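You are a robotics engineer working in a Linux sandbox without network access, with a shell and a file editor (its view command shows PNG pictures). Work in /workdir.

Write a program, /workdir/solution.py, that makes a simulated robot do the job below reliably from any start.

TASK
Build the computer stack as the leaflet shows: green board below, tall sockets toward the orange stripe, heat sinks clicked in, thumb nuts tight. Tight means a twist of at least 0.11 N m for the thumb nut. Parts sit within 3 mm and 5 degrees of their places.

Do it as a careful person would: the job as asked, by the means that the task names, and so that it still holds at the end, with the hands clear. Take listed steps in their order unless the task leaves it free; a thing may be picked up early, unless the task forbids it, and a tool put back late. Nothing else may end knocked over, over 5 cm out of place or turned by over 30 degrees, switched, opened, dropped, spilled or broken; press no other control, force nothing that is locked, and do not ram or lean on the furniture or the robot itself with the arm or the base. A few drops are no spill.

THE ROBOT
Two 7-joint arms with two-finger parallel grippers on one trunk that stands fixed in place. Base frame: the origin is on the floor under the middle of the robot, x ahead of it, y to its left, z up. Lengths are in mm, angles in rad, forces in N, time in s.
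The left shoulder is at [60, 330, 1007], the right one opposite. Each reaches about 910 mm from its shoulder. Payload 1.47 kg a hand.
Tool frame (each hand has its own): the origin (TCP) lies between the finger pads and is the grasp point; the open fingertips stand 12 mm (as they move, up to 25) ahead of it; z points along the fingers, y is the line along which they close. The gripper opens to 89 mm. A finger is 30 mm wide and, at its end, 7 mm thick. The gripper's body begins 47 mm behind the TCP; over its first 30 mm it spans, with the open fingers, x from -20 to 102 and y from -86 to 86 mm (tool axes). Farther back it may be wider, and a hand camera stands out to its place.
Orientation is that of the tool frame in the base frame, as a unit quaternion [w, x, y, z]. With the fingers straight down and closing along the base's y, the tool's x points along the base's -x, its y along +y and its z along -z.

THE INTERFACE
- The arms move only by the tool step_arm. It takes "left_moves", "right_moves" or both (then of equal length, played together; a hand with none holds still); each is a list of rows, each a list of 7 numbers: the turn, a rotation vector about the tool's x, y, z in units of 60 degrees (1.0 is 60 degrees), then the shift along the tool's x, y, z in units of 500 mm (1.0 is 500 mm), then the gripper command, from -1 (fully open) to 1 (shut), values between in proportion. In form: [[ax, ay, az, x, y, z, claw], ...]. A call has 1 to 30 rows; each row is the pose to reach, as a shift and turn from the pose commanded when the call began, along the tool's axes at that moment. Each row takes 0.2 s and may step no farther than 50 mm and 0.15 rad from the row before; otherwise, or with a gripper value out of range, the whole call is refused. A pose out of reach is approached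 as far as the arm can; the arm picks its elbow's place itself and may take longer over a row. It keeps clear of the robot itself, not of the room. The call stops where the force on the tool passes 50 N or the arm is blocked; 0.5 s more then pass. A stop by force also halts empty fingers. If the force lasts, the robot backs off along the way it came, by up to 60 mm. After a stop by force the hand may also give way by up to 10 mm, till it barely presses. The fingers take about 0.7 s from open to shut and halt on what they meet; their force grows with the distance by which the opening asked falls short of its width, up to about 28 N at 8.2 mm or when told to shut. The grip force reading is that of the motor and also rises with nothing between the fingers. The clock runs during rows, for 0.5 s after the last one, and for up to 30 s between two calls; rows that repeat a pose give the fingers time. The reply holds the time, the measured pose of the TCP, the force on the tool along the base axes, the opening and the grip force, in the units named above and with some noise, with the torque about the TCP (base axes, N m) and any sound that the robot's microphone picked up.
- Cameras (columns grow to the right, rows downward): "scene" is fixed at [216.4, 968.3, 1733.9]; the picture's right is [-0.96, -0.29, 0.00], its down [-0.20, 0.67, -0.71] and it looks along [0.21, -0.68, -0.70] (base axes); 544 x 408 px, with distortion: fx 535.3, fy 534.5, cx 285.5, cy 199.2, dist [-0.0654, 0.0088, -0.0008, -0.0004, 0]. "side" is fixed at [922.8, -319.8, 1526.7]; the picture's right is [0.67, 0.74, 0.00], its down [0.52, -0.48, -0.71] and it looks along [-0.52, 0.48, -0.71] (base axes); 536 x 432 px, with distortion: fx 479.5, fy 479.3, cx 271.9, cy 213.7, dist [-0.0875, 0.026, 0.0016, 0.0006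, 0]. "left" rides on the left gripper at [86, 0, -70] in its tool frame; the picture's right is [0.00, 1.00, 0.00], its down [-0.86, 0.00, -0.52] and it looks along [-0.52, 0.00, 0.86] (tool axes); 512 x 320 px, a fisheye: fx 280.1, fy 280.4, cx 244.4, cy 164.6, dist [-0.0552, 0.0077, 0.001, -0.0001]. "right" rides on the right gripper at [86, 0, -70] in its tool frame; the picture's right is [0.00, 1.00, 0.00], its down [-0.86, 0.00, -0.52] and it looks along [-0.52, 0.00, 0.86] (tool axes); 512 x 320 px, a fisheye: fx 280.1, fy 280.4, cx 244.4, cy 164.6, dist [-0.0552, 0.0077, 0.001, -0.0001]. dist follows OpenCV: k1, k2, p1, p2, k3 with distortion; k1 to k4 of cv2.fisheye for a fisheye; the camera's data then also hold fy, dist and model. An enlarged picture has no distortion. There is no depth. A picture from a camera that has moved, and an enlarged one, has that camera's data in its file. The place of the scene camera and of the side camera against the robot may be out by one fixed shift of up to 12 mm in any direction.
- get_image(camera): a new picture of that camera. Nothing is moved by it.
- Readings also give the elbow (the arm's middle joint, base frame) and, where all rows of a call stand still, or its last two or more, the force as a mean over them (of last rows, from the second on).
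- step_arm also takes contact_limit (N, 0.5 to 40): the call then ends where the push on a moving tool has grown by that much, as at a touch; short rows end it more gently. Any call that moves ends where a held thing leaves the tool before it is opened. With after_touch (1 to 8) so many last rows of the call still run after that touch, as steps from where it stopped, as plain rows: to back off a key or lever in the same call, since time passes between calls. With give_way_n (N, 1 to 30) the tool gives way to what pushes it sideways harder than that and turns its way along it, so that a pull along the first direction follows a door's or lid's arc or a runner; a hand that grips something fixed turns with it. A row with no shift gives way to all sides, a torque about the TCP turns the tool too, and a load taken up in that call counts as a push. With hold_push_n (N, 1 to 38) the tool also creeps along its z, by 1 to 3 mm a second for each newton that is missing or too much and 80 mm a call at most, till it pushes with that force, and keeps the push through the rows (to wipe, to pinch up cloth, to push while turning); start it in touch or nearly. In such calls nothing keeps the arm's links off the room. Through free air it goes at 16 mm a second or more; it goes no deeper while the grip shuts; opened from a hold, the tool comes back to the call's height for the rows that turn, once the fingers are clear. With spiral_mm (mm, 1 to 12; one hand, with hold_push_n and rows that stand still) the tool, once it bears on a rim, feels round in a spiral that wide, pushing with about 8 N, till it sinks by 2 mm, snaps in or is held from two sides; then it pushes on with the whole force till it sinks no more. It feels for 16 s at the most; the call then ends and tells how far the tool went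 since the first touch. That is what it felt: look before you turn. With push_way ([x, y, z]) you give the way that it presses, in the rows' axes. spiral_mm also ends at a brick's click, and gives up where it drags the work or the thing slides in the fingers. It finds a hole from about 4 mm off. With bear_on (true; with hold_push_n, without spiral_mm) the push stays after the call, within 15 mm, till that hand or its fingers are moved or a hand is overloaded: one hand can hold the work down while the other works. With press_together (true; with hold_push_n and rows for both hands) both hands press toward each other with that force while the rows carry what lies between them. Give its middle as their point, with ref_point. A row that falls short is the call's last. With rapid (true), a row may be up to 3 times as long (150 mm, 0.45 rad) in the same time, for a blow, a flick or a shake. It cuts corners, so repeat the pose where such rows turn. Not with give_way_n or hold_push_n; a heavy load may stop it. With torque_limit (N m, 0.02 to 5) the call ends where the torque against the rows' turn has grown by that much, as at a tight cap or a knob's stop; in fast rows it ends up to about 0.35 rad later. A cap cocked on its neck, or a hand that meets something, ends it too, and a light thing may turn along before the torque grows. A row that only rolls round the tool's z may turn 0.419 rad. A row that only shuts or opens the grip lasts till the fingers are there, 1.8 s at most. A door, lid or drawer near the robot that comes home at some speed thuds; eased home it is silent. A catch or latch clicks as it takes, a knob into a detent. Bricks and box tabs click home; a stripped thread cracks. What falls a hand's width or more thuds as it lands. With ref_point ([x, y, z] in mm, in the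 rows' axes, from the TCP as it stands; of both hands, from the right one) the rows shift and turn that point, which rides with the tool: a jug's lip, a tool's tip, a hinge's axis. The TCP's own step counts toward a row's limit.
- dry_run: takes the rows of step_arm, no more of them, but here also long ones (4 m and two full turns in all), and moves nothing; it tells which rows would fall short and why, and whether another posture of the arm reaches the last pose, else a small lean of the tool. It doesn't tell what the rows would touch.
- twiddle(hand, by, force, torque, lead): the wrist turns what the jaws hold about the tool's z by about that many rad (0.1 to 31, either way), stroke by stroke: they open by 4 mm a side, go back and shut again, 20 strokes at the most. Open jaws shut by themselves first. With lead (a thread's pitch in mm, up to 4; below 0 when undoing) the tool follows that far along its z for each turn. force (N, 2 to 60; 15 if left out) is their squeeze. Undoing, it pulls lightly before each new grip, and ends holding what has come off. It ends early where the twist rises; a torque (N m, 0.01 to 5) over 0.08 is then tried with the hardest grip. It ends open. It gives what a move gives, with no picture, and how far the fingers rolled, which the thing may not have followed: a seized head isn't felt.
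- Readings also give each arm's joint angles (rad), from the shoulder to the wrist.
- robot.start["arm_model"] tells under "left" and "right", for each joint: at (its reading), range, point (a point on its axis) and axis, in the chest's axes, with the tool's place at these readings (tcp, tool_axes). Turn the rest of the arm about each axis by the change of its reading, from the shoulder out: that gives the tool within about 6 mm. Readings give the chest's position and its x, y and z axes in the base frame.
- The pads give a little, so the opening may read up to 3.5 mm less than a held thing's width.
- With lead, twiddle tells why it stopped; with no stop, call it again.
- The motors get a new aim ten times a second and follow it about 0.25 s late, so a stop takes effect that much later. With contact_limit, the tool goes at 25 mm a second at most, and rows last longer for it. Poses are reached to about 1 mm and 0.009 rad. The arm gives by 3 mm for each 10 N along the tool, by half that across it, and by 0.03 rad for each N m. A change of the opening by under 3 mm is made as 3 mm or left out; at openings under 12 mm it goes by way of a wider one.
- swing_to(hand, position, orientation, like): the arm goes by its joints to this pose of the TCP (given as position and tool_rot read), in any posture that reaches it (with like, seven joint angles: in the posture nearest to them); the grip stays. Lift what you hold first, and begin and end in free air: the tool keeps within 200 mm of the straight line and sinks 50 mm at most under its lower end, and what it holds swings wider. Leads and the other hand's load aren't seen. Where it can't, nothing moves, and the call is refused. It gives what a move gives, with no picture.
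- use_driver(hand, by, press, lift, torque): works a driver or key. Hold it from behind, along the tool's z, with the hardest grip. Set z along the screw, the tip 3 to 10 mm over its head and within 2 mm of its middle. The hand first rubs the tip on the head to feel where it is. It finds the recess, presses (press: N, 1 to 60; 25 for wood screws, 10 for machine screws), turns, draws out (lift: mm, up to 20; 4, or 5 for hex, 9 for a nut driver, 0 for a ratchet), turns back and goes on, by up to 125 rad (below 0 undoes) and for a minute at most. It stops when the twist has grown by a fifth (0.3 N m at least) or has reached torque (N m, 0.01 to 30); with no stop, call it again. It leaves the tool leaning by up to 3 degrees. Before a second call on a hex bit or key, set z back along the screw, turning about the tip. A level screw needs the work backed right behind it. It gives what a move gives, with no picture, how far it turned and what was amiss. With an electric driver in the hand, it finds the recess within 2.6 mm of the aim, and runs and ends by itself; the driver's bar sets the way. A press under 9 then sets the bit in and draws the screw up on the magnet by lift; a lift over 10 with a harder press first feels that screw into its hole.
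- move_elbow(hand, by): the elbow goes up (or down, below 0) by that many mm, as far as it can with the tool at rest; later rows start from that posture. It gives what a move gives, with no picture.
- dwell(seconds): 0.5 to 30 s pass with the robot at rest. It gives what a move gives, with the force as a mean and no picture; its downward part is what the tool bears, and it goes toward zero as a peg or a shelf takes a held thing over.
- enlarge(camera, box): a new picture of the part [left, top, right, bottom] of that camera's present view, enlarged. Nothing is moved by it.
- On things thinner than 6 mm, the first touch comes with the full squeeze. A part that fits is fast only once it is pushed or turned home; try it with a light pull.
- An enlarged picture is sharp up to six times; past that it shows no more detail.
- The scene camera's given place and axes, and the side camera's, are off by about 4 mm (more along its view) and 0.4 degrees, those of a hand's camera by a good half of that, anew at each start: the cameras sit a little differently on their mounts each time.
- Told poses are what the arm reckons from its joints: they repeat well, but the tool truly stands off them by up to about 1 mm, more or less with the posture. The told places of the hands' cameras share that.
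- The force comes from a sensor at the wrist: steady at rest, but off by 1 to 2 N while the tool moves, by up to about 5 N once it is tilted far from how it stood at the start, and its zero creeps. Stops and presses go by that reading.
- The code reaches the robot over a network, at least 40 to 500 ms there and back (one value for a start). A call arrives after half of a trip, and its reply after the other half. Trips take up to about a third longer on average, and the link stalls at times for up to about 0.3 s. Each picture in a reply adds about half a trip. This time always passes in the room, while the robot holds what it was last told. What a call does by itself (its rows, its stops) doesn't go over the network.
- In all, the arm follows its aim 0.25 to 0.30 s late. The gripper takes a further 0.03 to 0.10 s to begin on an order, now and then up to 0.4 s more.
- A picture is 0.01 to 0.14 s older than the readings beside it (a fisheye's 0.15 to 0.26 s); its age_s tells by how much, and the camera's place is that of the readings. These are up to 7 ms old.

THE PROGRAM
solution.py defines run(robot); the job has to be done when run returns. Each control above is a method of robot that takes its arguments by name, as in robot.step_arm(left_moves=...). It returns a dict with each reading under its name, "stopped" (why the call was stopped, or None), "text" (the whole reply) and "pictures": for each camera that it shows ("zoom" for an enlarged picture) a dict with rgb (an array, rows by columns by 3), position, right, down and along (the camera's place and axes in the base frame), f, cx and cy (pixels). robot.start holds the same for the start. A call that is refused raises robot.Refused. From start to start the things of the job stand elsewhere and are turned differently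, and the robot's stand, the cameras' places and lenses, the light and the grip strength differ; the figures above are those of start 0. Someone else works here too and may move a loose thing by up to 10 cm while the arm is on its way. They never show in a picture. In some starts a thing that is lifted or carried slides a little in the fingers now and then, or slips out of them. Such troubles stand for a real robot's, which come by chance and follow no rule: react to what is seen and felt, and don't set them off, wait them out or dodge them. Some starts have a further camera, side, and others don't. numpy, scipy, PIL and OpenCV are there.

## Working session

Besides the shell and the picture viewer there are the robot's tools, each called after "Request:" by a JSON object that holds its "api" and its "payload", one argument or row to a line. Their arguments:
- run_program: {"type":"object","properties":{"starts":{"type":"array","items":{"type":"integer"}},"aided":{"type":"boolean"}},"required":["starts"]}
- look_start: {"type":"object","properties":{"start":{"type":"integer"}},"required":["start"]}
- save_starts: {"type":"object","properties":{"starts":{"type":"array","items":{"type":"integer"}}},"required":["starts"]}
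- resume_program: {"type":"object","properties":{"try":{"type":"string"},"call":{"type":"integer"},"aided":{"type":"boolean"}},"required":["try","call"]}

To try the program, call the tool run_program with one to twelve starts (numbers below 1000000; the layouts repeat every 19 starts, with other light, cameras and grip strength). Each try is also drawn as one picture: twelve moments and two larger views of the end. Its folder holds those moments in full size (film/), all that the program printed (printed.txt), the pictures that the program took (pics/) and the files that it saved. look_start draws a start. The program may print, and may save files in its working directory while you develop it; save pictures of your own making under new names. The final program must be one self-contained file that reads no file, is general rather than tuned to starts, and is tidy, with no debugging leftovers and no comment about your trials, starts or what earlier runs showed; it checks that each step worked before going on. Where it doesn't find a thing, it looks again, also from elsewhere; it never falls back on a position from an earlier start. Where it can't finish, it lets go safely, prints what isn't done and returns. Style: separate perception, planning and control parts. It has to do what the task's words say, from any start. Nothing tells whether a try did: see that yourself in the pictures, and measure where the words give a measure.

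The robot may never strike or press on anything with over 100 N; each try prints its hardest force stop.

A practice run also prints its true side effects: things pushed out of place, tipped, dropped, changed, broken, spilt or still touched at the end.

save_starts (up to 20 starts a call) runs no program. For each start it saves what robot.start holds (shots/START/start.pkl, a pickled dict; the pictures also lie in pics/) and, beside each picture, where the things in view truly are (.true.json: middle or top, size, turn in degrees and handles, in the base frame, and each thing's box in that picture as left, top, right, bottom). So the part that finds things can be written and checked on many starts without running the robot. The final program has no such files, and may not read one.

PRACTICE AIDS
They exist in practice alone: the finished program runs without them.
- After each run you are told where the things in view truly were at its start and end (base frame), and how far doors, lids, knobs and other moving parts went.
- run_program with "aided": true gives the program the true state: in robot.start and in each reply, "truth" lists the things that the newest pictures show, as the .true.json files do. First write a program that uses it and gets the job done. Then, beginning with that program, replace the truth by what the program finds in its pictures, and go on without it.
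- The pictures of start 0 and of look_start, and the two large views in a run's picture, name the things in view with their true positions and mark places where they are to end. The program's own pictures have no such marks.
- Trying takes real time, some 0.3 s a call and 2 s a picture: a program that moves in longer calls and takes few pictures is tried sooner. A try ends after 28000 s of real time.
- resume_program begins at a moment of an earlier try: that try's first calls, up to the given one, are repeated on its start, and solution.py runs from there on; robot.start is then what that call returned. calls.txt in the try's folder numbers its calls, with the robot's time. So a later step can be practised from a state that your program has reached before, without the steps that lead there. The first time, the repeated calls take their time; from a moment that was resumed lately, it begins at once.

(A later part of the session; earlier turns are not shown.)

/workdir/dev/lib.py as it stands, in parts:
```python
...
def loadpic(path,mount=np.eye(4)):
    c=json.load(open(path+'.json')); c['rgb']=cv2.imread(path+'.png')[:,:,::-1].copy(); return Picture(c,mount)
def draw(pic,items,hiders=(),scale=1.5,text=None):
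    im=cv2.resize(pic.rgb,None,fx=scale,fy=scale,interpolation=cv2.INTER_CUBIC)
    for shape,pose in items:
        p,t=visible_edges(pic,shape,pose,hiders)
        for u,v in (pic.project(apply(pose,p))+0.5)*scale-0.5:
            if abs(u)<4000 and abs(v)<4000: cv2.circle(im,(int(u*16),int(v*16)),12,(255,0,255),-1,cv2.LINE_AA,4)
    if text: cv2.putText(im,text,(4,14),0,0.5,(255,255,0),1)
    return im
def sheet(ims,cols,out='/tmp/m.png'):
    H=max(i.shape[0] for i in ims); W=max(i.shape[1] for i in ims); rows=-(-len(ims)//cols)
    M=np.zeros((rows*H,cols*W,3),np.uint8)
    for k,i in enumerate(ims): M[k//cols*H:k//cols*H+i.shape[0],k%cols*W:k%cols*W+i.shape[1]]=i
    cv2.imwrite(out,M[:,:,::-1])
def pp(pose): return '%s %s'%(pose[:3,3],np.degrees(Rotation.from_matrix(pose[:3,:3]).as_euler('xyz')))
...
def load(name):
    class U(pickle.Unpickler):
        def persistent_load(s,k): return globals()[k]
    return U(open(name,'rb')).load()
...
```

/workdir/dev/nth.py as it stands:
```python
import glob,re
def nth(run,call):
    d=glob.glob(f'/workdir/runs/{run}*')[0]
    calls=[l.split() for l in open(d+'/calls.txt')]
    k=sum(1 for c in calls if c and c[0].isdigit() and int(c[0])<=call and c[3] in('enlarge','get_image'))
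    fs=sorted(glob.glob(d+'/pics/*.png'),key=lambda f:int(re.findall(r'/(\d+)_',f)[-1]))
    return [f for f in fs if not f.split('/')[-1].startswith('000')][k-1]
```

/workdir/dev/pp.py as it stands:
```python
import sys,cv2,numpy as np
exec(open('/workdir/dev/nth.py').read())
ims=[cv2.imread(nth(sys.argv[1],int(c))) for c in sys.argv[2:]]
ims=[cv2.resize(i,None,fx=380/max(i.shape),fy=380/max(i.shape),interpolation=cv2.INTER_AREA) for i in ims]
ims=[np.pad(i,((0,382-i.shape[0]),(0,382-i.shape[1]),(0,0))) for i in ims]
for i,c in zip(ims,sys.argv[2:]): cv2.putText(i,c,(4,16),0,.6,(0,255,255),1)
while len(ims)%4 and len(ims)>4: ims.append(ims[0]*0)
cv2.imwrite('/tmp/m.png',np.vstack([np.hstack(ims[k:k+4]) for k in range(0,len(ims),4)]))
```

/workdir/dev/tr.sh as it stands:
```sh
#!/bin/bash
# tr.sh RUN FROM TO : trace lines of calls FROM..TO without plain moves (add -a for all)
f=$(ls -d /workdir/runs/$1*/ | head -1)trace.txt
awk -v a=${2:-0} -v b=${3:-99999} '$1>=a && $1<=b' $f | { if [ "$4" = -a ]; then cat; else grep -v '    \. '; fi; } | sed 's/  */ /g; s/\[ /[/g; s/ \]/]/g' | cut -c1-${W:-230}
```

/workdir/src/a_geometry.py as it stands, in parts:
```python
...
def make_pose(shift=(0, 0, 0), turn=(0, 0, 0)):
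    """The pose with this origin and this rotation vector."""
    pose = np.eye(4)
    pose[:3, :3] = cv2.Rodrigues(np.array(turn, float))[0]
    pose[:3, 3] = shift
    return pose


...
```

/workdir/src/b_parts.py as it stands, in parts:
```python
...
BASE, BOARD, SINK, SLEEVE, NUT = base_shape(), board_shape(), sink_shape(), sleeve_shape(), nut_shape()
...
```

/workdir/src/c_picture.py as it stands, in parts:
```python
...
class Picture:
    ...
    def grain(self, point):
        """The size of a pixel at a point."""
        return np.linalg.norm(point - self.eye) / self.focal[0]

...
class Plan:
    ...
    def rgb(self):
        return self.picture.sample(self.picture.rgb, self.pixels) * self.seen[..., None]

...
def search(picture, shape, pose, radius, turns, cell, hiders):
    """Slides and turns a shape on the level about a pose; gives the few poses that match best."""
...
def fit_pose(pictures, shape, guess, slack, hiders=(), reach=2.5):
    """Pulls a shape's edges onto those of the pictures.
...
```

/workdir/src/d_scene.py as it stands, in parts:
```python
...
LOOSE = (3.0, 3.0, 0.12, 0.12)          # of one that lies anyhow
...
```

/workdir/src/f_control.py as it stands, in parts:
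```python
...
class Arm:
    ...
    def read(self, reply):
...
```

```bash
cd /workdir; for s in 19 20 21 23 24 25; do grep -o " q [-0-9. ]*/" runs/029_start$s/trace.txt | python3 -c "
import sys,numpy as np
a=np.array([[float(x) for x in l[3:-2].split()] for l in sys.stdin]); print($s,len(a),'q3>.6 %.2f q3>.9 %.2f q3>1.2 %.2f'%tuple((abs(a[:,2])>t).mean() for t in(.6,.9,1.2)),'q1',a[:,0].min(),a[:,0].max(),'q2',a[:,1].min(),a[:,1].max())"; done; tail -qn1 runs/023_*/printed.txt | tr '\n' ';'; echo; W=160 dev/tr.sh 029_start23 100 260 | grep -v "fit_pose\|BASE\|STACK" | head -120
```

```text
19 535 q3>.6 0.59 q3>.9 0.27 q3>1.2 0.09 q1 -0.7 2.6 q2 -0.7 1.2
20 125 q3>.6 0.36 q3>.9 0.32 q3>1.2 0.30 q1 -0.4 3.1 q2 -0.9 0.7
21 408 q3>.6 0.22 q3>.9 0.01 q3>1.2 0.00 q1 -0.8 1.7 q2 -0.7 0.8
23 711 q3>.6 0.46 q3>.9 0.14 q3>1.2 0.09 q1 -0.5 2.5 q2 -0.7 1.3
24 732 q3>.6 0.47 q3>.9 0.37 q3>1.2 0.30 q1 -2.6 1.5 q2 -1.0 1.6
25 635 q3>.6 0.13 q3>.9 0.03 q3>1.2 0.02 q1 -0.2 2.8 q2 -1.0 0.8
elbow 1200.1;elbow 1174.1;elbow 1168.9;elbow 1184.9;elbow 1190.0;elbow 1145.9;elbow 1136.1;elbow 1182.9;elbow 1076.2;elbow 1179.9;elbow 1161.9;elbow 1044.7;
 101 200.4 < seen_height 0.0
 101 200.4 > bring lower heat sink
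 101 200.4 > next_transfer lower heat sink 
 101 200.4 < next_transfer R cost 3.2 tip (0, 0, 8) at [652.85 -106.51 772.82][-179.96 0.01 -15.27] -> [601.92 -8.91 798.12][180. 0. -51.6]
 101 200.4 > take 
 101 200.4 > change_hands
 122 241.7 < mount [602.87 -11.94 740.42][0. 0. 128.19][-0.61 1.69 -0.11][-0.17 0.11 0.05]
 127 255.3 r step 6 {'contact_limit': 8} [653.4 -106.3 818.2] F [-0.1 -0.3 0.2] Tz -0.01 w 38.0 q 0.9 0.9 -0.9/0.2 e1158 
 129 256.6 match SINK 0.87 [653.75 -110.11 739.87][-0.14 -0.14 74.2] d [0.9 -3.63 -0.55] 0.1s
 131 261.6 r step 5 {'contact_limit': 5} [654.1 -110.2 772.2] F [0.2 0.2 0.1] Tz -0.02 w 38.0 q 0.9 1.0 -0.8/0.2 e1137 
 132 263.6 !! take the fingers did not close on the heat sink
 132 263.6 !! bring the fingers did not close on the heat sink
 132 263.6 > take_stock lower heat sink
 132 263.6 > free_hand
 136 270.4 > overlook lower heat sink
 141 276.9 > seen_height lower heat sink
 143 276.9 match SINK 0.50 [605.05 -14.19 764.89][-0.36 0.27 128.22] d [2.23 -2.34 -0.83] 0.1s
 143 276.9 match SINK 0.48 [600.72 -13.52 769.93][0.93 0.03 127.68] d [-2.1 -1.67 1.71] 0.1s
 143 276.9 < seen_height inf
 143 276.9 > look_for_parts heat sink 
 144 280.9 > survey
 149 285.9 match HOLDER 0.78 [420.96 -63.86 740.42][0.03 -0.04 45.16] d [1.06 -4.07 0.] 0.5s
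 150 285.9 match NUT 0.96 [449.6 -124.98 748.42][-0.02 0. 0.] d [4.85 1.38 -0.] 0.0s
 151 285.9 match NUT 0.98 [418.5 -93.96 748.42][-0.02 0. 0.] d [5.08 1.07 -0.] 0.0s
 152 285.9 match NUT 0.94 [387.41 -63.02 748.42][-0.02 0.01 0.] d [5.31 0.68 -0.] 0.0s
 153 285.9 match NUT 0.94 [356.29 -32.05 748.42][-0.02 0. 0.] d [5.52 0.33 -0.] 0.0s
 154 285.9 match SLEEVE 0.96 [419.82 -30.48 748.42][-0.04 0.02 0.] d [2.28 -0.07 -0.] 0.0s
 155 285.9 match SLEEVE 0.97 [482.05 -92.47 748.42][-0.05 -0. 0.] d [2.36 0.08 -0.] 0.0s
 156 285.9 match SLEEVE 0.99 [450.92 -61.46 748.42][-0.03 0.01 0.] d [2.31 0.02 -0.] 0.0s
 157 285.9 match SLEEVE 0.91 [388.73 0.41 748.42][-0.03 0.02 0.] d [-1.63 -0.25 -0.] 0.0s
 158 285.9 match SINK 0.77 [594.23 -121.13 740.42][0. 0. -3.65] d [-4.5 0.29 -0.] 0.2s
 160 285.9 match SINK 0.36 [692.2 50.05 757.42][0.01 0. 44.75] d [12.62 7.77 17.] 0.7s
 161 285.9 match SINK 0.35 [659.45 104.22 740.42][-0.01 -0.03 38.51] d [2.1 9.39 -0.] 0.4s
 164 301.2 match SINK 0.74 [763.51 24.83 740.42][-0. -0.01 50.39] d [13.96 11.12 -0.] 0.7s
 170 312.9 match BOARD 0.76 [711.56 83.17 757.42][0.12 0.02 -140.91] d [-24.69 -4.35 17.] 2.4s
 171 312.9 match REST 0.78 [680.47 120.84 740.42][0.01 -0. 39.16] d [-55.83 33.14 0.] 0.6s
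 171 312.9 < survey peg ho [421. -64. 740.]; thumb [450. -125. 748.]; thumb [418. -94. 748.]; thumb [387. -63. 748.]; thumb [356. -32. 748.]; sleeve [420. -30. 
 171 312.9 > bring lower heat sink
 171 312.9 > next_transfer lower heat sink 
 171 312.9 < next_transfer R cost 1.8 tip (0, 0, 8) at [594.23 -121.13 772.82][-180. -0. 86.35] -> [602.82 -11.85 798.12][180. 0. 128.07]
 171 312.9 > take 
 175 327.7 r step 6 {'contact_limit': 8} [594.5 -121.7 817.6] F [0.1 -0.3 0.5] Tz -0.02 w 37.6 q 1.0 0.7 -0.7/-1.5 e1214 
 176 327.7 match SINK 0.86 [593.99 -122.17 739.41][-0.93 -0.28 -3.71] d [-0.24 -1.04 -1.02] 0.2s
 178 332.7 r step 5 {'contact_limit': 5} [593.3 -120.7 772.2] F [0. -0.6 0.3] Tz -0.02 w 37.6 q 1.0 0.7 -0.7/-1.5 e1195 
 186 346.9 !! bring DEV way 5
 186 346.9 > take_stock lower heat sink
 186 346.9 > free_hand
 190 353.8 > overlook lower heat sink
 192 357.6 > seen_height lower heat sink
 194 357.6 match SINK 0.65 [602.68 -12.22 765.36][-0.31 1.53 127.58] d [-0.33 -0.57 -0.36] 0.1s
 194 357.6 match SINK 0.63 [603.45 -11.68 767.15][-0.71 1.43 127.46] d [0.44 -0.03 -1.07] 0.1s
 194 357.6 < seen_height 0.4
 194 357.6 > secure lower heat sink
 194 357.6 > seen_height lower heat sink
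 196 357.6 match SINK 0.63 [602.98 -12. 766.03][-0.49 1.44 127.55] d [0.05 -0.28 0.31] 0.1s
 196 357.6 match SINK 0.64 [603.04 -11.94 766.45][-0.34 1.37 127.54] d [0.11 -0.22 -1.77] 0.1s
 196 357.6 < seen_height 0.3
 196 357.6 > click lower heat sink
 200 371.7 r step 8 {'contact_limit': 3} [602.5 -11.5 806.9] F [-0.3 -0.3 0.7] Tz 0.0 w 0.0 q 1.1 0.9 -0.8/-0.4 e1161 stopped in row 8 (right hand): TOUCH 
 201 376.9 r step 21 {'contact_limit': 24} [603.4 -10.5 806.4] F [-8.9 -3. 22.] Tz -0.01 w 0.0 q 1.1 0.9 -0.8/-0.4 e1161 
 206 386.8 r step 9 {'contact_limit': 3} [602.9 -11.6 806.7] F [-0.4 -0.1 0.9] Tz -0.01 w 0.0 q 1.1 0.9 -0.8/-0.4 e1162 stopped in row 9 (right hand): TOUCH 
 207 393.3 r step 28 {'contact_limit': 32} [603.8 -11.3 806.6] F [-0.1 0.8 2.4] Tz 0.01 w 0.0 q 1.1 0.9 -0.8/-0.4 e1164 stopped in row 28 (right hand): TOUCH 
 210 398.4 !! click the lower heat sink did not click
 210 398.4 !! secure the lower heat sink did not click
 210 398.4 > take_stock lower heat sink
 210 398.4 > free_hand
 214 405.0 > overlook lower heat sink
 215 407.5 r step 4 {'contact_limit': 8} [602.6 -11. 890.4] F [-0.1 -0.3 0.5] Tz -0.01 w 88.7 q 1.1 0.8 -0.8/-0.3 e1190 
 217 408.8 > seen_height lower heat sink
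 219 408.8 match SINK 0.65 [603.44 -13.14 764.79][-0.53 0.81 127.31] d [0.28 -1.43 -0.94] 0.1s
 219 408.8 match SINK 0.62 [604.17 -12.72 766.71][-0.58 0.97 127.25] d [1.01 -1.01 -1.51] 0.1s
 219 408.8 < seen_height -0.9
 219 408.8 > secure lower heat sink
 219 408.8 > seen_height lower heat sink
 221 408.8 match SINK 0.61 [603.3 -13.05 764.88][-0.57 0.38 127.38] d [0.27 -1.33 -0.85] 0.1s
 221 408.8 match SINK 0.60 [604.03 -12.69 766.68][-0.64 0.67 127.3] d [0.99 -0.97 -1.54] 0.1s
 221 408.8 < seen_height -0.8
 221 408.8 > click lower heat sink
 225 423.0 r step 8 {'contact_limit': 3} [603.4 -11.3 806.7] F [0. 0. 0.9] Tz 0.0 w 0.0 q 1.1 0.9 -0.8/-0.4 e1163 stopped in row 8 (right hand): TOUCH 
 226 428.3 r step 21 {'contact_limit': 24} [603.6 -10.9 806.5] F [-0.7 -0.1 2.4] Tz 0.0 w 0.0 q 1.1 0.9 -0.8/-0.4 e1164 stopped in row 21 (right hand): TOUCH 
 229 434.6 r step 8 {'contact_limit': 3} [603. -11.4 806.6] F [-0.2 -0.2 1.] Tz -0.01 w 0.0 q 1.1 0.9 -0.8/-0.4 e1164 stopped in row 8 (right hand): TOUCH 
 230 441.0 r step 28 {'contact_limit': 32} [603.4 -11.2 806.4] F [-0.9 0.4 2.3] Tz 0.0 w 0.0 q 1.1 0.9 -0.8/-0.3 e1165 stopped in row 27 (right hand): TOUCH 
 233 445.9 !! click the lower heat sink did not click
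 233 445.9 !! secure the lower heat sink did not click
 233 445.9 > take_stock lower heat sink
 233 445.9 > free_hand
 237 452.6 > overlook lower heat sink
 238 455.0 r step 4 {'contact_limit': 8} [602.4 -11. 890.6] F [-0.2 -0.3 0.5] Tz 0.0 w 88.7 q 1.1 0.8 -0.8/-0.3 e1193 
 240 456.4 > seen_height lower heat sink
 242 456.4 match SINK 0.66 [603.8 -13.23 764.94][-0.21 0.63 127.63] d [0.75 -1.68 -0.78] 0.1s
 242 456.4 match SINK 0.67 [604.95 -12.71 767.25][-0.61 1.25 127.39] d [1.9 -1.16 -0.97] 0.1s
 242 456.4 < seen_height -0.8
 242 456.4 > secure lower heat sink
 242 456.4 > seen_height lower heat sink
 244 456.4 match SINK 0.65 [603.83 -13.16 764.98][-0.21 0.76 127.65] d [0.74 -1.65 -0.74] 0.1s
 244 456.4 match SINK 0.68 [604.99 -12.6 767.38][-0.6 1.28 127.43] d [1.89 -1.09 -0.84] 0.1s
 244 456.4 < seen_height -0.7
 244 456.4 > click lower heat sink
 248 470.8 r step 9 {'contact_limit': 3} [603.3 -10.5 806.3] F [-0.5 -0.1 1.] Tz -0.01 w 0.0 q 1.1 0.9 -0.7/-0.3 e1165 stopped in row 9 (right hand): TOUCH 
 249 476.1 r step 21 {'contact_limit': 24} [603.1 -10.5 806.1] F [-0.6 -0.5 2.1] Tz 0.0 w 0.0 q 1.1 0.9 -0.7/-0.3 e1167 stopped in row 21 (right hand): TOUCH 
 251 480.7 r step 8 {'contact_limit': 3} [603. -10.4 806.3] F [-0.3 0.3 1.2] Tz -0.01 w 0.0 q 1.1 0.9 -0.7/-0.3 e1165 stopped in row 8 (right hand): TOUCH 
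 252 487.2 r step 28 {'contact_limit': 32} [603.9 -11.3 806.2] F [-0.6 0.1 2.6] Tz 0.0 w 0.0 q 1.0 0.9 -0.7/-0.3 e1167 stopped in row 28 (right hand): TOUCH 
 255 492.1 !! click the lower heat sink did not click
 255 492.1 !! secure the lower heat sink did not click
 255 492.1 > take_stock lower heat sink
 255 492.1 > free_hand
 259 498.8 > overlook lower heat sink
 260 501.2 r step 4 {'contact_limit': 8} [603.3 -11.1 890.1] F [-0.3 -0.1 0.5] Tz -0.01 w 88.7 q 1.1 0.8 -0.8/-0.3 e1194 
```

```bash
cd /workdir; cat > dev/seatstat.py <<'E'
import glob,re,sys,collections,numpy as np
out=collections.defaultdict(list)
for pat in sys.argv[1:]:
  for f in sorted(glob.glob(f'/workdir/runs/{pat}*/trace.txt')):
    cur=None; ctx=''
    for l in open(f):
        if '> secure' in l: ctx='secure'
        if '> take_stock' in l: ctx='stock'
        if '> seen_height' in l: cur=(l.split('seen_height')[1].strip(),[])
        elif cur and '< seen_height' in l:
            h=float(l.split()[-1]); kind=re.sub(r' \d','',cur[0])
            out[kind,ctx,np.isfinite(h)].append((max(cur[1],default=0),f.split('/')[-2][:3]+'_'+f.split('start')[1].split('/')[0],int(l.split()[0]))); cur=None
        elif cur:
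            m=re.search(r'(match|fit_pose) (SINK|SLEEVE|NUT|BOARD) ([\d.]+)',l)
            if m: cur[1].append(float(m[3]))
for k in sorted(out):
    v=sorted(out[k]); s=[x[0] for x in v]
    print(k,len(v),np.percentile(s,[0,5,25,50,100]).round(2),v[:3] if k[2] else v[-3:])
E
python3 dev/seatstat.py 021 023 026 029
```

```text
('green board', 'secure', np.True_) 24 [0.85 0.87 0.91 0.92 0.96] [(0.85, '023_61', 161), (0.87, '029_19', 147), (0.89, '023_58', 111)]
('green board', 'stock', np.False_) 15 [0. 0. 0. 0. 0.] [(0, '026_23', 598), (0, '026_28', 86), (0, '029_19', 88)]
('lower heat sink', 'secure', np.False_) 1 [0.64 0.64 0.64 0.64 0.64] [(0.64, '029_23', 265)]
('lower heat sink', 'secure', np.True_) 48 [0.61 0.67 0.98 0.99 1.  ] [(0.61, '029_23', 221), (0.64, '029_23', 196), (0.67, '029_23', 267)]
('lower heat sink', 'stock', np.False_) 13 [0.   0.2  0.4  0.44 0.56] [(0.5, '023_66', 107), (0.5, '029_23', 143), (0.56, '029_24', 121)]
('lower heat sink', 'stock', np.True_) 4 [0.65 0.65 0.65 0.65 0.67] [(0.65, '029_23', 194), (0.65, '029_23', 219), (0.65, '029_23', 263)]
('purple board', 'secure', np.True_) 19 [0.86 0.88 0.92 0.92 0.96] [(0.86, '029_24', 752), (0.88, '026_28', 577), (0.89, '021_43', 295)]
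('purple board', 'stock', np.False_) 18 [0.   0.   0.33 0.34 0.42] [(0.4, '029_21', 501), (0.42, '029_21', 554), (0.42, '029_21', 625)]
('sleeve', 'secure', np.True_) 88 [0.69 0.97 0.98 0.99 1.  ] [(0.69, '029_25', 247), (0.93, '023_62', 200), (0.95, '023_58', 179)]
('sleeve', 'stock', np.False_) 17 [0.37 0.38 0.47 0.54 0.66] [(0.63, '029_24', 266), (0.65, '029_19', 267), (0.66, '026_19', 261)]
('sleeve', 'stock', np.True_) 1 [0.65 0.65 0.65 0.65 0.65] [(0.65, '029_25', 245)]
('thumb nut', 'secure', np.True_) 74 [0.93 0.97 0.98 0.99 1.  ] [(0.93, '023_61', 599), (0.94, '023_58', 413), (0.96, '021_43', 565)]
('thumb nut', 'stock', np.False_) 17 [0.   0.   0.   0.   0.51] [(0.47, '029_23', 799), (0.49, '029_25', 606), (0.51, '026_28', 684)]
('thumb nut', 'stock', np.True_) 1 [0.99 0.99 0.99 0.99 0.99] [(0.99, '026_22', 602)]
('upper heat sink', 'secure', np.False_) 1 [0.47 0.47 0.47 0.47 0.47] [(0.47, '023_60', 372)]
('upper heat sink', 'secure', np.True_) 39 [0.96 0.97 0.98 0.99 1.  ] [(0.96, '023_63', 357), (0.97, '023_61', 414), (0.97, '029_23', 643)]
('upper heat sink', 'stock', np.False_) 4 [0.46 0.46 0.47 0.48 0.49] [(0.47, '029_19', 421), (0.48, '023_59', 308), (0.49, '026_22', 417)]
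('upper heat sink', 'stock', np.True_) 1 [1. 1. 1. 1. 1.] [(1.0, '023_60', 380)]
```

```bash
cd /workdir; cat src/c_picture.py; cat dev/lib.py
```

```text
# ======================================================================================
# Perception: pictures, and the poses of known shapes in them
# ======================================================================================

SURE = 0.88     # a share of matching edges that no wrong pose reaches


class Picture:
    """A picture with its camera and the hand in front of it; `mount` corrects the told pose."""

    def __init__(self, data, mount=np.eye(4), hand=()):
        self.hand = list(hand)
        self.rgb = np.ascontiguousarray(data["rgb"])
        self.height, self.width = self.rgb.shape[:2]
        axes = np.stack([data["right"], data["down"], data["along"]], axis=1)
        self.told = make_pose(data["position"], Rotation.from_matrix(axes).as_rotvec())
        self.pose = self.told @ mount
        self.focal = np.array([data["f"], data.get("fy", data["f"])], float)
        self.centre = np.array([data["cx"], data["cy"]], float) - 0.5
        self.model, self.dist = data.get("model"), data.get("dist")
        self.smooth = cv2.GaussianBlur(np.sqrt(self.rgb.astype(np.float32) + 4) * 16, (0, 0), 0.9)

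    @property
    def eye(self):
        return self.pose[:3, 3]

    def project(self, points, pose=None):
        """Pixels of points given in the base frame."""
        local = apply(inverse(self.pose if pose is None else pose), points)
        flat = local[..., :2] / np.maximum(local[..., 2:], 1e-3)
        square = (flat ** 2).sum(axis=-1, keepdims=True)
        if self.model == "fisheye":
            radius = np.sqrt(square) + 1e-9
            angle = np.arctan(radius)
            flat = flat / radius * angle * np.polyval([*self.dist[::-1], 1], angle ** 2)
        elif self.model == "radial":
            k1, k2, p1, p2, k3 = self.dist
            near = np.minimum(square, 1.5)
            skew = 2 * flat.prod(axis=-1, keepdims=True) * (p1, p2)
            skew += (square + 2 * flat ** 2) * (p2, p1)
            flat = flat * np.polyval([k3, k2, k1, 1], near) + skew * (square < 1.5)
        return flat * self.focal + self.centre

    def inside(self, pixels, margin=2):
        limit = (self.width - 1 - margin, self.height - 1 - margin)
        return ((pixels >= margin) & (pixels <= limit)).all(axis=-1)

    def sample(self, image, pixels):
        pixels = np.clip(pixels, -10, 5000).astype(np.float32)
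        return cv2.remap(image, pixels[..., 0], pixels[..., 1], cv2.INTER_LINEAR,
                         borderMode=cv2.BORDER_REPLICATE)

    def colours(self, points):
        return self.sample(self.rgb, self.project(points)[None])[0].astype(float)

    def covered(self, solids):
        """The pixels that placed shapes take up, each counted as if it had no hollows."""
        mask = np.zeros((self.height, self.width), np.uint8)
        for shape, pose in solids:
            for points in shape.pieces():
                points = apply(pose, points)
                ahead = (points - self.eye) @ self.pose[:3, 2] > 20
                if ahead.all():
                    pixels = self.project(points).clip(-5000, 5000).round().astype(np.int32)
                    cv2.fillConvexPoly(mask, cv2.convexHull(pixels), 1)
        return cv2.dilate(mask, np.ones((5, 5))) > 0

    def grain(self, point):
        """The size of a pixel at a point."""
        return np.linalg.norm(point - self.eye) / self.focal[0]

    def drop(self, points, height):
        """Where the lines of sight through points meet a level plane."""
        sight = points - self.eye
        return self.eye + sight * ((height - self.eye[2]) / sight[..., 2:])


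class Plan:
    """A picture redrawn as a square of a level plane seen from above; rows run along y."""

    def __init__(self, picture, middle, radius, height, cell):
        steps = np.arange(-int(radius / cell), int(radius / cell) + 1) * cell
        self.xs, self.ys, self.cell = middle[0] + steps, middle[1] + steps, cell
        x, y = np.meshgrid(self.xs, self.ys)
        self.pixels = picture.project(np.stack([x, y, np.full_like(x, height)], axis=-1))
        self.seen = picture.inside(self.pixels)
        self.picture = picture

    def rgb(self):
        return self.picture.sample(self.picture.rgb, self.pixels) * self.seen[..., None]

    def edge_field(self):
        """Edge directions as doubled angles, with a length that levels off at one."""
        image = self.picture.sample(self.picture.smooth, self.pixels)
        image = cv2.GaussianBlur(image, (0, 0), 0.7)
        dx, dy = (cv2.Sobel(image, cv2.CV_32F, *order) / 8 for order in ((1, 0), (0, 1)))
        xx, xy, yy = (dx * dx).sum(axis=2), (dx * dy).sum(axis=2), (dy * dy).sum(axis=2)
        weight = self.seen / (xx + yy + 25.0)
        return np.dstack([(xx - yy) * weight, 2 * xy * weight]).astype(np.float32)


@dataclass
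class Fit:
    """A pose found in pictures, with the share of the expected edges that are there."""
    pose: np.ndarray
    score: float


def visible_edges(picture, shape, pose, hiders=()):
    """Points and tangents, in the shape's frame, of the edges that a picture should show."""
    eye = apply(inverse(pose), picture.eye)
    points, tangents = shape.facing(eye)
    keep = ~shape.hides(eye, points + 0.5 * unit(eye - points), -0.1)
    points, tangents = points[keep], tangents[keep]
    keep = ~hidden_by((*picture.hand, *hiders), picture.eye, apply(pose, points), 0.4)
    return points[keep], tangents[keep]


def search(picture, shape, pose, radius, turns, cell, hiders):
    """Slides and turns a shape on the level about a pose; gives the few poses that match best."""
    low, high = shape.bounds()
    level = np.median(apply(pose, shape.edges[:, 0])[:, 2])
    middle = picture.drop(apply(pose, (low + high) / 2), level)
    reach = max(np.linalg.norm(picture.drop(apply(pose, shape.corners()), level) - middle, axis=1))
    half = int(min(reach, 150) / cell) + 2
    plan = Plan(picture, middle, (half + int(radius / cell) + 0.5) * cell, level, cell)
    edges = plan.edge_field()
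    scores = []
    for turn in turns:
        trial = turned(pose, (0, 0, turn))
        points, tangents = visible_edges(picture, shape, trial, hiders)
        spots = picture.drop(apply(trial, points), level)
        ways = picture.drop(apply(trial, points + 0.1 * tangents), level) - spots
        across = 2 * np.arctan2(ways[:, 1], ways[:, 0]) + np.pi
        cells = np.rint((spots - middle)[:, :2] / cell).astype(int).clip(-half, half) + half
        kernel = np.zeros((2 * half + 1, 2 * half + 1, 2), np.float32)
        np.add.at(kernel, (cells[:, 1], cells[:, 0]), np.stack([np.cos(across), np.sin(across)], 1))
        scores.append(cv2.matchTemplate(edges, kernel, cv2.TM_CCORR) / max(len(points), 10))
    best = np.max(scores, axis=0)
    rows, columns = np.nonzero((best == cv2.dilate(best, np.ones((3, 3)))) & (best >= 0.75 * best.max()))
    peaks = sorted(zip(rows, columns), key=lambda peak: -best[peak])[:5]
    return [shifted(turned(pose, (0, 0, turns[np.argmax([score[row, column] for score in scores])])),
                    (*(np.array([column, row]) - len(best) // 2) * cell, 0)) for row, column in peaks]


def nearest_edges(picture, pixels, normals, reach):
    """Looks along each normal for a strong, near edge; gives its offset and its weight."""
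    offsets = np.arange(-int(reach) - 2, int(reach) + 3, dtype=float)
    line = pixels[:, None] + offsets[:, None] * normals[:, None]
    sideways = normals[:, None, ::-1] * (-1, 1)
    profile = sum(picture.sample(picture.smooth, line + k * sideways) for k in (-1.5, 0, 1.5)) / 3
    slope = np.linalg.norm(profile[:, 2:] - profile[:, :-2], axis=2) / 2
    before, here, after = slope[:, :-2], slope[:, 1:-1], slope[:, 2:]
    peak = (here >= before) & (here > after) & (here > 1.5)
    where = offsets[2:-2] + (before - after) / np.minimum(2 * (before - 2 * here + after), -1e-6)
    strength = peak * here / (here + 5.0)
    best = (strength * np.exp(-(where / reach) ** 2)).argmax(axis=1)
    rows = np.arange(len(pixels))
    return where[rows, best] * peak[rows, best], strength[rows, best]


def fit_pose(pictures, shape, guess, slack, hiders=(), reach=2.5):
    """Pulls a shape's edges onto those of the pictures.

    `slack` is the expected error of the guess: sideways, in height, in tilt and in turn.
    """
    spread, nudges = np.repeat(slack, (2, 1, 2, 1)), np.repeat((1e-2, 1e-4), 3)
    values = np.zeros(6)

    def pose_of(v):
        return shifted(turned(guess, v[3:]), v[:3])

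    def pixels_of(picture, points, v):
        return picture.project(apply(pose_of(v), points))

    for span in np.geomspace(reach, 0.5, 7):
        normal, pull, hits = np.diag(spread ** -2), -values / spread ** 2, []
        for picture in pictures:
            points, tangents = visible_edges(picture, shape, pose_of(values), hiders)
            pixels, grain = pixels_of(picture, points, values), picture.grain(guess[:3, 3])
            ways = pixels_of(picture, points + 0.1 * tangents, values) - pixels
            keep = picture.inside(pixels, 4) & (np.linalg.norm(ways, axis=1) * grain > 0.02)
            if keep.sum() < 8:
                continue
            points, pixels, normals = points[keep], pixels[keep], unit(ways[keep])[:, ::-1] * (-1, 1)
            window = max(span / grain, 2.0)
            errors, strength = nearest_edges(picture, pixels, normals, window)
            slopes = np.stack([
                ((pixels_of(picture, points, values + nudge) - pixels) * normals).sum(axis=1) / size
                for nudge, size in zip(np.diag(nudges), nudges)], axis=1)
            weights = strength / (1 + (2.5 * errors / window) ** 2) / (window * 0.75) ** 2
            normal += slopes.T @ (slopes * weights[:, None])
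            pull += slopes.T @ (errors * weights)
            hits.append((strength > 0.3) & (np.abs(errors) < max(0.35 / grain, 1.0)))
        if not hits:
            return Fit(guess, 0.0)
        values += np.linalg.solve(normal, pull)
    return Fit(pose_of(values), float(np.concatenate(hits).mean()))


def match(picture, shape, guesses, radius, turns, slack, hiders=(), good=0.85):
    """The best fit of a shape within `radius` of any of the guessed poses."""
    best = Fit(guesses[0], 0.0)
    for guess in guesses:
        cell = float(np.clip(max(1.5 * picture.grain(guess[:3, 3]), radius / 60), 0.4, 2.0))
        for rough in [*search(picture, shape, guess, radius, turns, cell, hiders), guess]:
            fit = fit_pose([picture], shape, rough, slack, hiders, reach=1.0 + 1.5 * cell)
            best = max(best, fit, key=lambda f: f.score)
            if best.score > SURE:
                return best
        if best.score > good:
            break
    return best


import glob, pickle, json, os
for _f in sorted(glob.glob('/workdir/src/*.py')):
    exec(compile(open(_f).read(),_f,'exec'))
np.set_printoptions(precision=2,suppress=True,linewidth=160)
def loadpic(path,mount=np.eye(4)):
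    c=json.load(open(path+'.json')); c['rgb']=cv2.imread(path+'.png')[:,:,::-1].copy(); return Picture(c,mount)
def draw(pic,items,hiders=(),scale=1.5,text=None):
    im=cv2.resize(pic.rgb,None,fx=scale,fy=scale,interpolation=cv2.INTER_CUBIC)
    for shape,pose in items:
        p,t=visible_edges(pic,shape,pose,hiders)
        for u,v in (pic.project(apply(pose,p))+0.5)*scale-0.5:
            if abs(u)<4000 and abs(v)<4000: cv2.circle(im,(int(u*16),int(v*16)),12,(255,0,255),-1,cv2.LINE_AA,4)
    if text: cv2.putText(im,text,(4,14),0,0.5,(255,255,0),1)
    return im
def sheet(ims,cols,out='/tmp/m.png'):
    H=max(i.shape[0] for i in ims); W=max(i.shape[1] for i in ims); rows=-(-len(ims)//cols)
    M=np.zeros((rows*H,cols*W,3),np.uint8)
    for k,i in enumerate(ims): M[k//cols*H:k//cols*H+i.shape[0],k%cols*W:k%cols*W+i.shape[1]]=i
    cv2.imwrite(out,M[:,:,::-1])
def pp(pose): return '%s %s'%(pose[:3,3],np.degrees(Rotation.from_matrix(pose[:3,:3]).as_euler('xyz')))
def truth(s):
    th={}
    for f in sorted(glob.glob(f'/workdir/shots/{s%19}/pics/*.true.json')):
        for t in json.load(open(f))['things']: th[(t['name'],tuple(t['centre']))]=t
    return list(th.values())
def load(name):
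    class U(pickle.Unpickler):
        def persistent_load(s,k): return globals()[k]
    return U(open(name,'rb')).load()
def load_stray(name):
    pics,sc,kind,spot=load(name); sc.overviews=[Overview(*v) for v in sc.overviews]; return pics,sc,kind,spot
```

```bash
cd /workdir; cat > dev/scorestat.py <<'E'
import glob,re,sys,collections,numpy as np
out=collections.defaultdict(dict)
for pat in sys.argv[1:]:
  for f in sorted(glob.glob(f'/workdir/runs/{pat}*/trace.txt')):
    ctx=''
    for l in open(f):
        m=re.search(r'> (\w+)',l[:20])
        if m and m[1] in('survey','take','tighten','insert','seen_height','find_stray','put_down'): ctx=m[1]
        m=re.search(r'(match|fit_pose) (SINK|SLEEVE|NUT|BOARD) ([\d.]+)',l)
        if m and (ctx!='take' or m[1]=='match'):
            key=(f.split('/')[-2][:3]+'_'+f.split('start')[1].split('/')[0],int(l.split()[0])); d=out[ctx,m[2]]; d[key]=max(d.get(key,0),float(m[3]))
for k in sorted(out):
    if k[0] in('survey','take','tighten','insert','put_down'):
        s=np.array(list(out[k].values())); print(k,len(s),np.histogram(s,[.3,.55,.6,.65,.7,.75,.8,.85,.9,1.01])[0])
E
python3 dev/scorestat.py 021 023 029_start19 029_start24 029_start21
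```

```text
('insert', 'BOARD') 134 [ 3  0  1  0  0  3 13 41 73]
('insert', 'NUT') 366 [  0   0   0   0   0   0   1   1 364]
('insert', 'SINK') 133 [  3   0   0   0   0   0   1   3 126]
('insert', 'SLEEVE') 201 [  1   0   0   0   0   0   1   3 196]
('survey', 'BOARD') 72 [ 9  0  0  0  1  2 22 33  5]
('survey', 'NUT') 244 [  6   0   0   0   1   2   2   2 231]
('survey', 'SINK') 86 [ 4  1  1  1  3  7 34 16 19]
('survey', 'SLEEVE') 169 [ 54   3   0   0   1   0   1   2 108]
('take', 'BOARD') 47 [ 2  0  0  0  1  0  0  3 41]
('take', 'NUT') 66 [ 4  0  0  0  0  0  0  0 62]
('take', 'SINK') 39 [ 2  1  0  0  0  0  0  0 36]
('take', 'SLEEVE') 73 [ 0  0  2  1  0  0  0  0 70]
```

```bash
cd /workdir; cat >> dev/scorestat.py <<'E'
for k in (('survey','NUT'),('survey','SLEEVE'),('take','SLEEVE'),('take','BOARD'),('take','SINK'),('insert','BOARD'),('survey','SINK')):
    print(k,[(a,b) for a,b in out[k].items() if .55<b<(.8 if k[1] in('BOARD',) else .72 if k==('survey','SINK') else .86)])
E
python3 dev/scorestat.py 021 023 029_start19 029_start24 029_start21 | tail -7
```

```text
('survey', 'NUT') [(('023_56', 56), 0.78), (('023_56', 372), 0.79), (('023_56', 403), 0.8), (('023_56', 487), 0.83), (('029_24', 331), 0.71)]
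('survey', 'SLEEVE') [(('023_53', 630), 0.56), (('029_24', 281), 0.84), (('029_24', 331), 0.71)]
('take', 'SLEEVE') [(('029_19', 267), 0.65), (('029_24', 266), 0.63), (('029_21', 159), 0.6)]
('take', 'BOARD') [(('029_24', 558), 0.7)]
('take', 'SINK') [(('029_24', 121), 0.56)]
('insert', 'BOARD') [(('021_43', 84), 0.79), (('021_43', 291), 0.79), (('023_54', 102), 0.77), (('029_24', 569), 0.64)]
('survey', 'SINK') [(('023_58', 62), 0.6), (('023_58', 63), 0.59), (('023_66', 508), 0.65)]
```

```bash
cd /workdir; python3 dev/pp.py 023_start56 56 372 403 487; cp /tmp/m.png /tmp/m1.png; python3 dev/pp.py 029_start24 331 281 558 569; python3 -c "
import cv2,numpy as np
cv2.imwrite('/tmp/m.png',np.vstack([cv2.imread('/tmp/m1.png'),cv2.imread('/tmp/m.png')]))"; W=130 dev/tr.sh 023_start56 372 372;  W=130 dev/tr.sh 029_start24 331 331; W=130 dev/tr.sh 029_start24 556 572 | grep -v "fit_pose BA" | head -30
```

```text
 372 520.2 match NUT 0.79 [404.54 -159.31 740.42][0.01 -0.02 -0.] d [1.02 8.54 0.] 0.1s
 331 500.7 stray sleeve [435.1 -83.4 755.52] [403.43 -82.4 754.37][-90.58 12.03 -91.45] 1.1s
 331 500.7 fit_pose HOLDER 0.83 [418.55 -109.41 740.53][-0.05 0.11 100.3] d [0.54 0.27 0.01] 0.1s
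 331 500.7 fit_pose NUT 0.71 [400.77 -136.16 748.54][0.01 0. 0.] d [-0.01 1.01 0.02] 0.1s
 331 500.7 fit_pose SLEEVE 0.71 [392.54 -90.77 748.53][0.03 -0.05 0.01] d [0.08 1.1 0.01] 0.1s
 331 500.7 > bring sleeve 3
 331 500.7 > next_transfer sleeve 3 
 331 500.7 < next_transfer L cost 1.5 tip (0, 0, 18) at [392.51 -90.8 791.33][-179.94 0.01 -59.99] -> [404.3 -5.4 806.92][180. 0. 
 331 500.7 > take 
 556 906.9 l step 6 {'contact_limit': 8} [578.5 -26.1 808.8] F [1. -0.5 0.] Tz -0.03 w 68.8 q -2.0 -0.9 2.3/-0.8 e1161 
 558 908.1 match BOARD 0.70 [577.2 -23.49 741.59][-0.29 0.6 -59.86] d [-2.3 3.3 1.06] 0.2s
 558 908.1 fit_pose BOARD 0.62 [576.76 -22.96 740.53][-0.13 0.32 -59.74] d [-0.14 -0.05 0.01] 0.0s
 560 912.5 l step 5 {'contact_limit': 5} [577.3 -22.5 763.2] F [0.9 -0.4 0.4] Tz -0.04 w 68.8 q -2.0 -1.0 2.4/-0.9 e1141 
 563 915.7 fit_pose BOARD 0.62 [576.34 -22.23 740.54][-0.19 0.63 -59.27] d [-0.42 0.73 0.01] 0.1s
 564 918.1 > insert purple board 
 568 925.8 l step 3 {'contact_limit': 8} [429.7 33.2 848.7] F [0.6 -0.2 -0.3] Tz -0.03 w 57.6 q -1.2 -0.7 1.8/0.6 e1230 
 568 925.8 > check_load
 569 925.8 fit_pose BOARD 0.57 [428.84 33.02 824.93][-0.46 -0.13 26.46] d [0.11 -0.11 0.] 0.1s
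 569 925.8 fit_pose BOARD 0.46 [428.24 33.24 828.76][0.33 -0.51 25.89] d [-0.5 0.11 -0.67] 0.1s
 569 925.8 fit_pose BOARD 0.54 [429.42 33.73 828.03][0.33 -1.4 25.99] d [0.68 0.59 0.11] 0.1s
 569 925.8 fit_pose BOARD 0.55 [430.11 33.93 827.46][0.04 -2.23 26.08] d [1.37 0.79 1.04] 0.1s
 569 925.8 fit_pose BOARD 0.63 [430. 33.59 826.14][-0.58 -0.59 26.22] d [1.26 0.45 1.22] 0.1s
 569 925.8 fit_pose BOARD 0.62 [429.97 33.56 826.02][-0.59 -0.42 26.26] d [1.23 0.42 2.59] 0.1s
 569 925.8 fit_pose BOARD 0.46 [429.45 32.9 822.53][-0.86 -0.02 26.94] d [0.71 -0.24 0.6] 0.1s
 569 925.8 fit_pose BOARD 0.35 [428.66 33.36 820.22][0.63 -0.56 26.43] d [-0.08 0.23 -0.21] 0.1s
 569 925.8 fit_pose BOARD 0.36 [428.79 33.55 819.64][0.09 0.22 26.11] d [0.05 0.41 0.72] 0.1s
 569 925.8 fit_pose BOARD 0.34 [428.37 32.96 817.29][-0.92 -1.03 26.4] d [-0.37 -0.17 -0.14] 0.1s
 569 925.8 fit_pose BOARD 0.33 [428.39 33.03 815.26][-1.16 -0.02 26.26] d [-0.35 -0.11 -0.66] 0.1s
 569 925.8 fit_pose BOARD 0.34 [428.74 33.25 814.57][-0.46 -1.04 26.42] d [0. 0.11 0.14] 0.1s
 569 925.8 fit_pose BOARD 0.31 [429.3 33.56 813.83][-0.12 -1.13 26.41] d [0.56 0.43 0.9] 0.1s
 569 925.8 fit_pose BOARD 0.30 [429.5 33.59 812.88][-0.24 0.28 26.54] d [0.76 0.46 1.46] 0.1s
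 569 925.8 match BOARD 0.64 [429.99 33.58 826.15][-0.58 -0.63 26.23] d [1.25 0.44 1.22] 0.2s
 569 925.8 match BOARD 0.53 [427. 31.69 822.78][-0.87 0.74 26.96] d [-1.74 -1.44 0.85] 0.5s
 569 925.8 match BOARD 0.47 [423.63 29.02 819.67][-0.28 0.68 26.44] d [-5.1 -4.12 0.74] 0.4s
 569 925.8 match BOARD 0.36 [428.73 30.71 816.67][-0.24 -1.13 26.05] d [-0.01 -2.43 0.74] 0.5s
 569 925.8 match BOARD 0.35 [423.71 34.34 812.94][0.21 -0.86 26.32] d [-5.03 1.2 0.01] 0.5s
 569 925.8 match BOARD 0.51 [432.8 34.88 824.79][-0.3 -7.25 26.43] d [4.06 1.74 -0.13] 0.4s
 569 925.8 match BOARD 0.45 [429.77 33.28 825.71][-1.71 6.39 23.69] d [1.04 0.14 0.78] 0.4s
 569 925.8 match BOARD 0.41 [434.45 35.37 824.68][0.56 -13.8 28.75] d [5.71 2.24 -0.25] 0.4s
```

View /tmp/m.png

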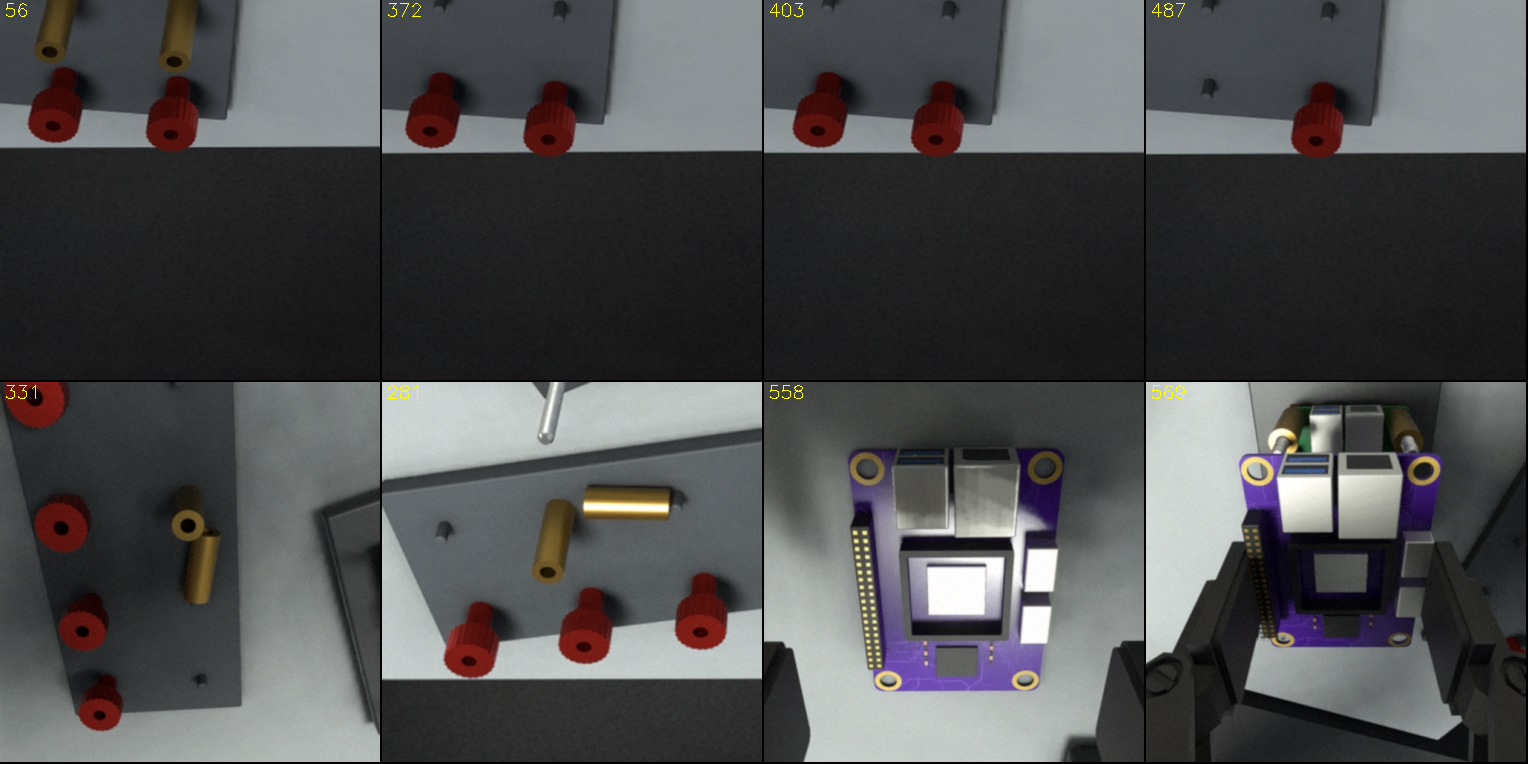

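```bash
cd /workdir; cat > /tmp/a.py <<'E'
exec(open('/workdir/dev/lib.py').read()); exec(open('/workdir/dev/nth.py').read())
ims=[]
for call,pos,eul in ((558,[577.2,-23.49,741.59],[-0.29,0.6,-59.86]),(569,[429.99,33.58,826.15],[-0.58,-0.63,26.23])):
    sc,arms=load(sorted(glob.glob('/workdir/runs/029_start24/state_*.pkl'))[-1]); mount=[a[1] for a in arms if a[0]=='left'][0]
    pic=loadpic(nth('029_start24',call)[:-4],mount); pose=make_pose(pos,Rotation.from_euler('xyz',eul,degrees=True).as_rotvec())
    f=fit_pose([pic],BOARD,pose,LOOSE,(),2.0); print(f.score,pp(f.pose),pic.rgb.shape,pic.grain(pose[:3,3]))
    ims.append(draw(pic,[(BOARD,f.pose)],scale=1.4))
sheet(ims,2)
E
python3 /tmp/a.py; W=200 dev/tr.sh 023_start56 360 420 | grep -v "BASE\|STACK" | head -50
```

```text
0.9282051282051282 [578.31 -24.66 743.8 ] [  0.15  -0.28 -59.93] (512, 512, 3) 0.23676578335598955
0.8858625162127107 [431.75  34.86 828.26] [ 0.16 -1.4  25.89] (512, 512, 3) 0.27580919348348604
 362 508.9 > seen_height thumb nut 1
 364 508.9 < seen_height inf
 364 508.9 > look_for_parts thumb nut 
 365 515.4 > survey
 369 520.2 match REST 0.91 [391.22 169.72 740.42][0.03 0.02 96.25] d [-1.67 -2.64 0.] 0.6s
 370 520.2 match HOLDER 0.87 [345.12 -118.79 740.42][0. 0.08 83.52] d [-1.25 -4. 0.] 0.6s
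 371 520.2 match NUT 0.93 [318.38 -139.93 748.42][-0.01 -0. 0.] d [3.3 6.59 -0.] 0.0s
 372 520.2 match NUT 0.79 [404.54 -159.31 740.42][0.01 -0.02 -0.] d [1.02 8.54 0.] 0.1s
 373 520.2 match NUT 0.96 [362.26 -144.88 748.42][-0.01 -0.01 0.] d [2.15 7.52 -0.] 0.0s
 379 530.5 match NUT 0.98 [276.05 -132.67 748.42][0. -0.01 -0.] d [3.68 -0.51 -0.] 0.0s
 382 535.1 < survey board [391. 170. 740.]; peg ho [345. -119. 740.]; thumb [318. -140. 748.]; thumb [405. -159. 740.]; thumb [362. -145. 748.]; thumb [276. -133. 748.]
 382 535.1 > bring thumb nut 1
 382 535.1 > fitting thumb nut 1 
 382 535.1 < fitting L cost 1.1 tip (0, 0, 18) at [404.53 -159.32 783.09][-179.98 -0.02 -30.] -> [534. 80.59 838.29][180. 0. -27.8]
 382 535.1 > take 
 385 543.1 l step 5 {'contact_limit': 8} [404.5 -159.4 827.8] F [-0.4 -0.4 -0.1] Tz 0.0 w 28.8 q7 0.7 e1214 
 386 543.1 match NUT 0.40 [396.22 -162.82 740.35][-0.92 -0.26 0.] d [-8.32 -3.51 -0.07] 0.1s
 386 543.1 !! take the thumb nut is not where it was
 386 543.1 !! bring the thumb nut is not where it was
 386 543.1 > take_stock thumb nut 1
 386 543.1 > free_hand
 390 548.4 > overlook thumb nut 1
 393 551.9 > seen_height thumb nut 1
 395 551.9 < seen_height inf
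 395 551.9 > look_for_parts thumb nut 
 396 558.5 > survey
 401 564.3 match REST 0.92 [391.22 169.7 740.42][0.03 0.02 96.29] d [-1.91 -2.56 0.] 0.6s
 402 564.3 match HOLDER 0.86 [345.24 -118.87 740.42][0.01 0.07 83.51] d [-1.24 -4.23 0.] 0.6s
 403 564.3 match NUT 0.80 [404.79 -159.16 740.42][0.01 -0.01 -0.] d [1.91 9.51 0.] 0.0s
 404 564.3 match NUT 0.95 [362.45 -144.86 748.42][-0. -0.01 0.] d [3. 6.4 -0.] 0.0s
 405 564.3 match NUT 0.96 [318.59 -140.06 748.42][-0.01 -0.02 0.] d [4.17 7.28 -0.] 0.0s
 411 574.6 match NUT 0.99 [275.88 -132.9 748.42][-0. -0.02 0.] d [4.3 -2.43 0.] 0.0s
 415 580.2 < survey board [391. 170. 740.]; peg ho [345. -119. 740.]; thumb [405. -159. 740.]; thumb [362. -145. 748.]; thumb [319. -140. 748.]; thumb [276. -133. 748.]
 415 580.2 > bring thumb nut 1
 415 580.2 > fitting thumb nut 1 
 415 580.2 < fitting L cost 1.1 tip (0, 0, 18) at [362.44 -144.85 791.09][-180. -0.01 -30.] -> [534.39 79.7 838.29][180. 0. -27.79]
 415 580.2 > take 
 419 588.7 l step 4 {'contact_limit': 8} [361.7 -144.8 836.1] F [-0.4 0.1 -0.3] Tz 0.02 w 29.2 q7 0.7 e1237 
```

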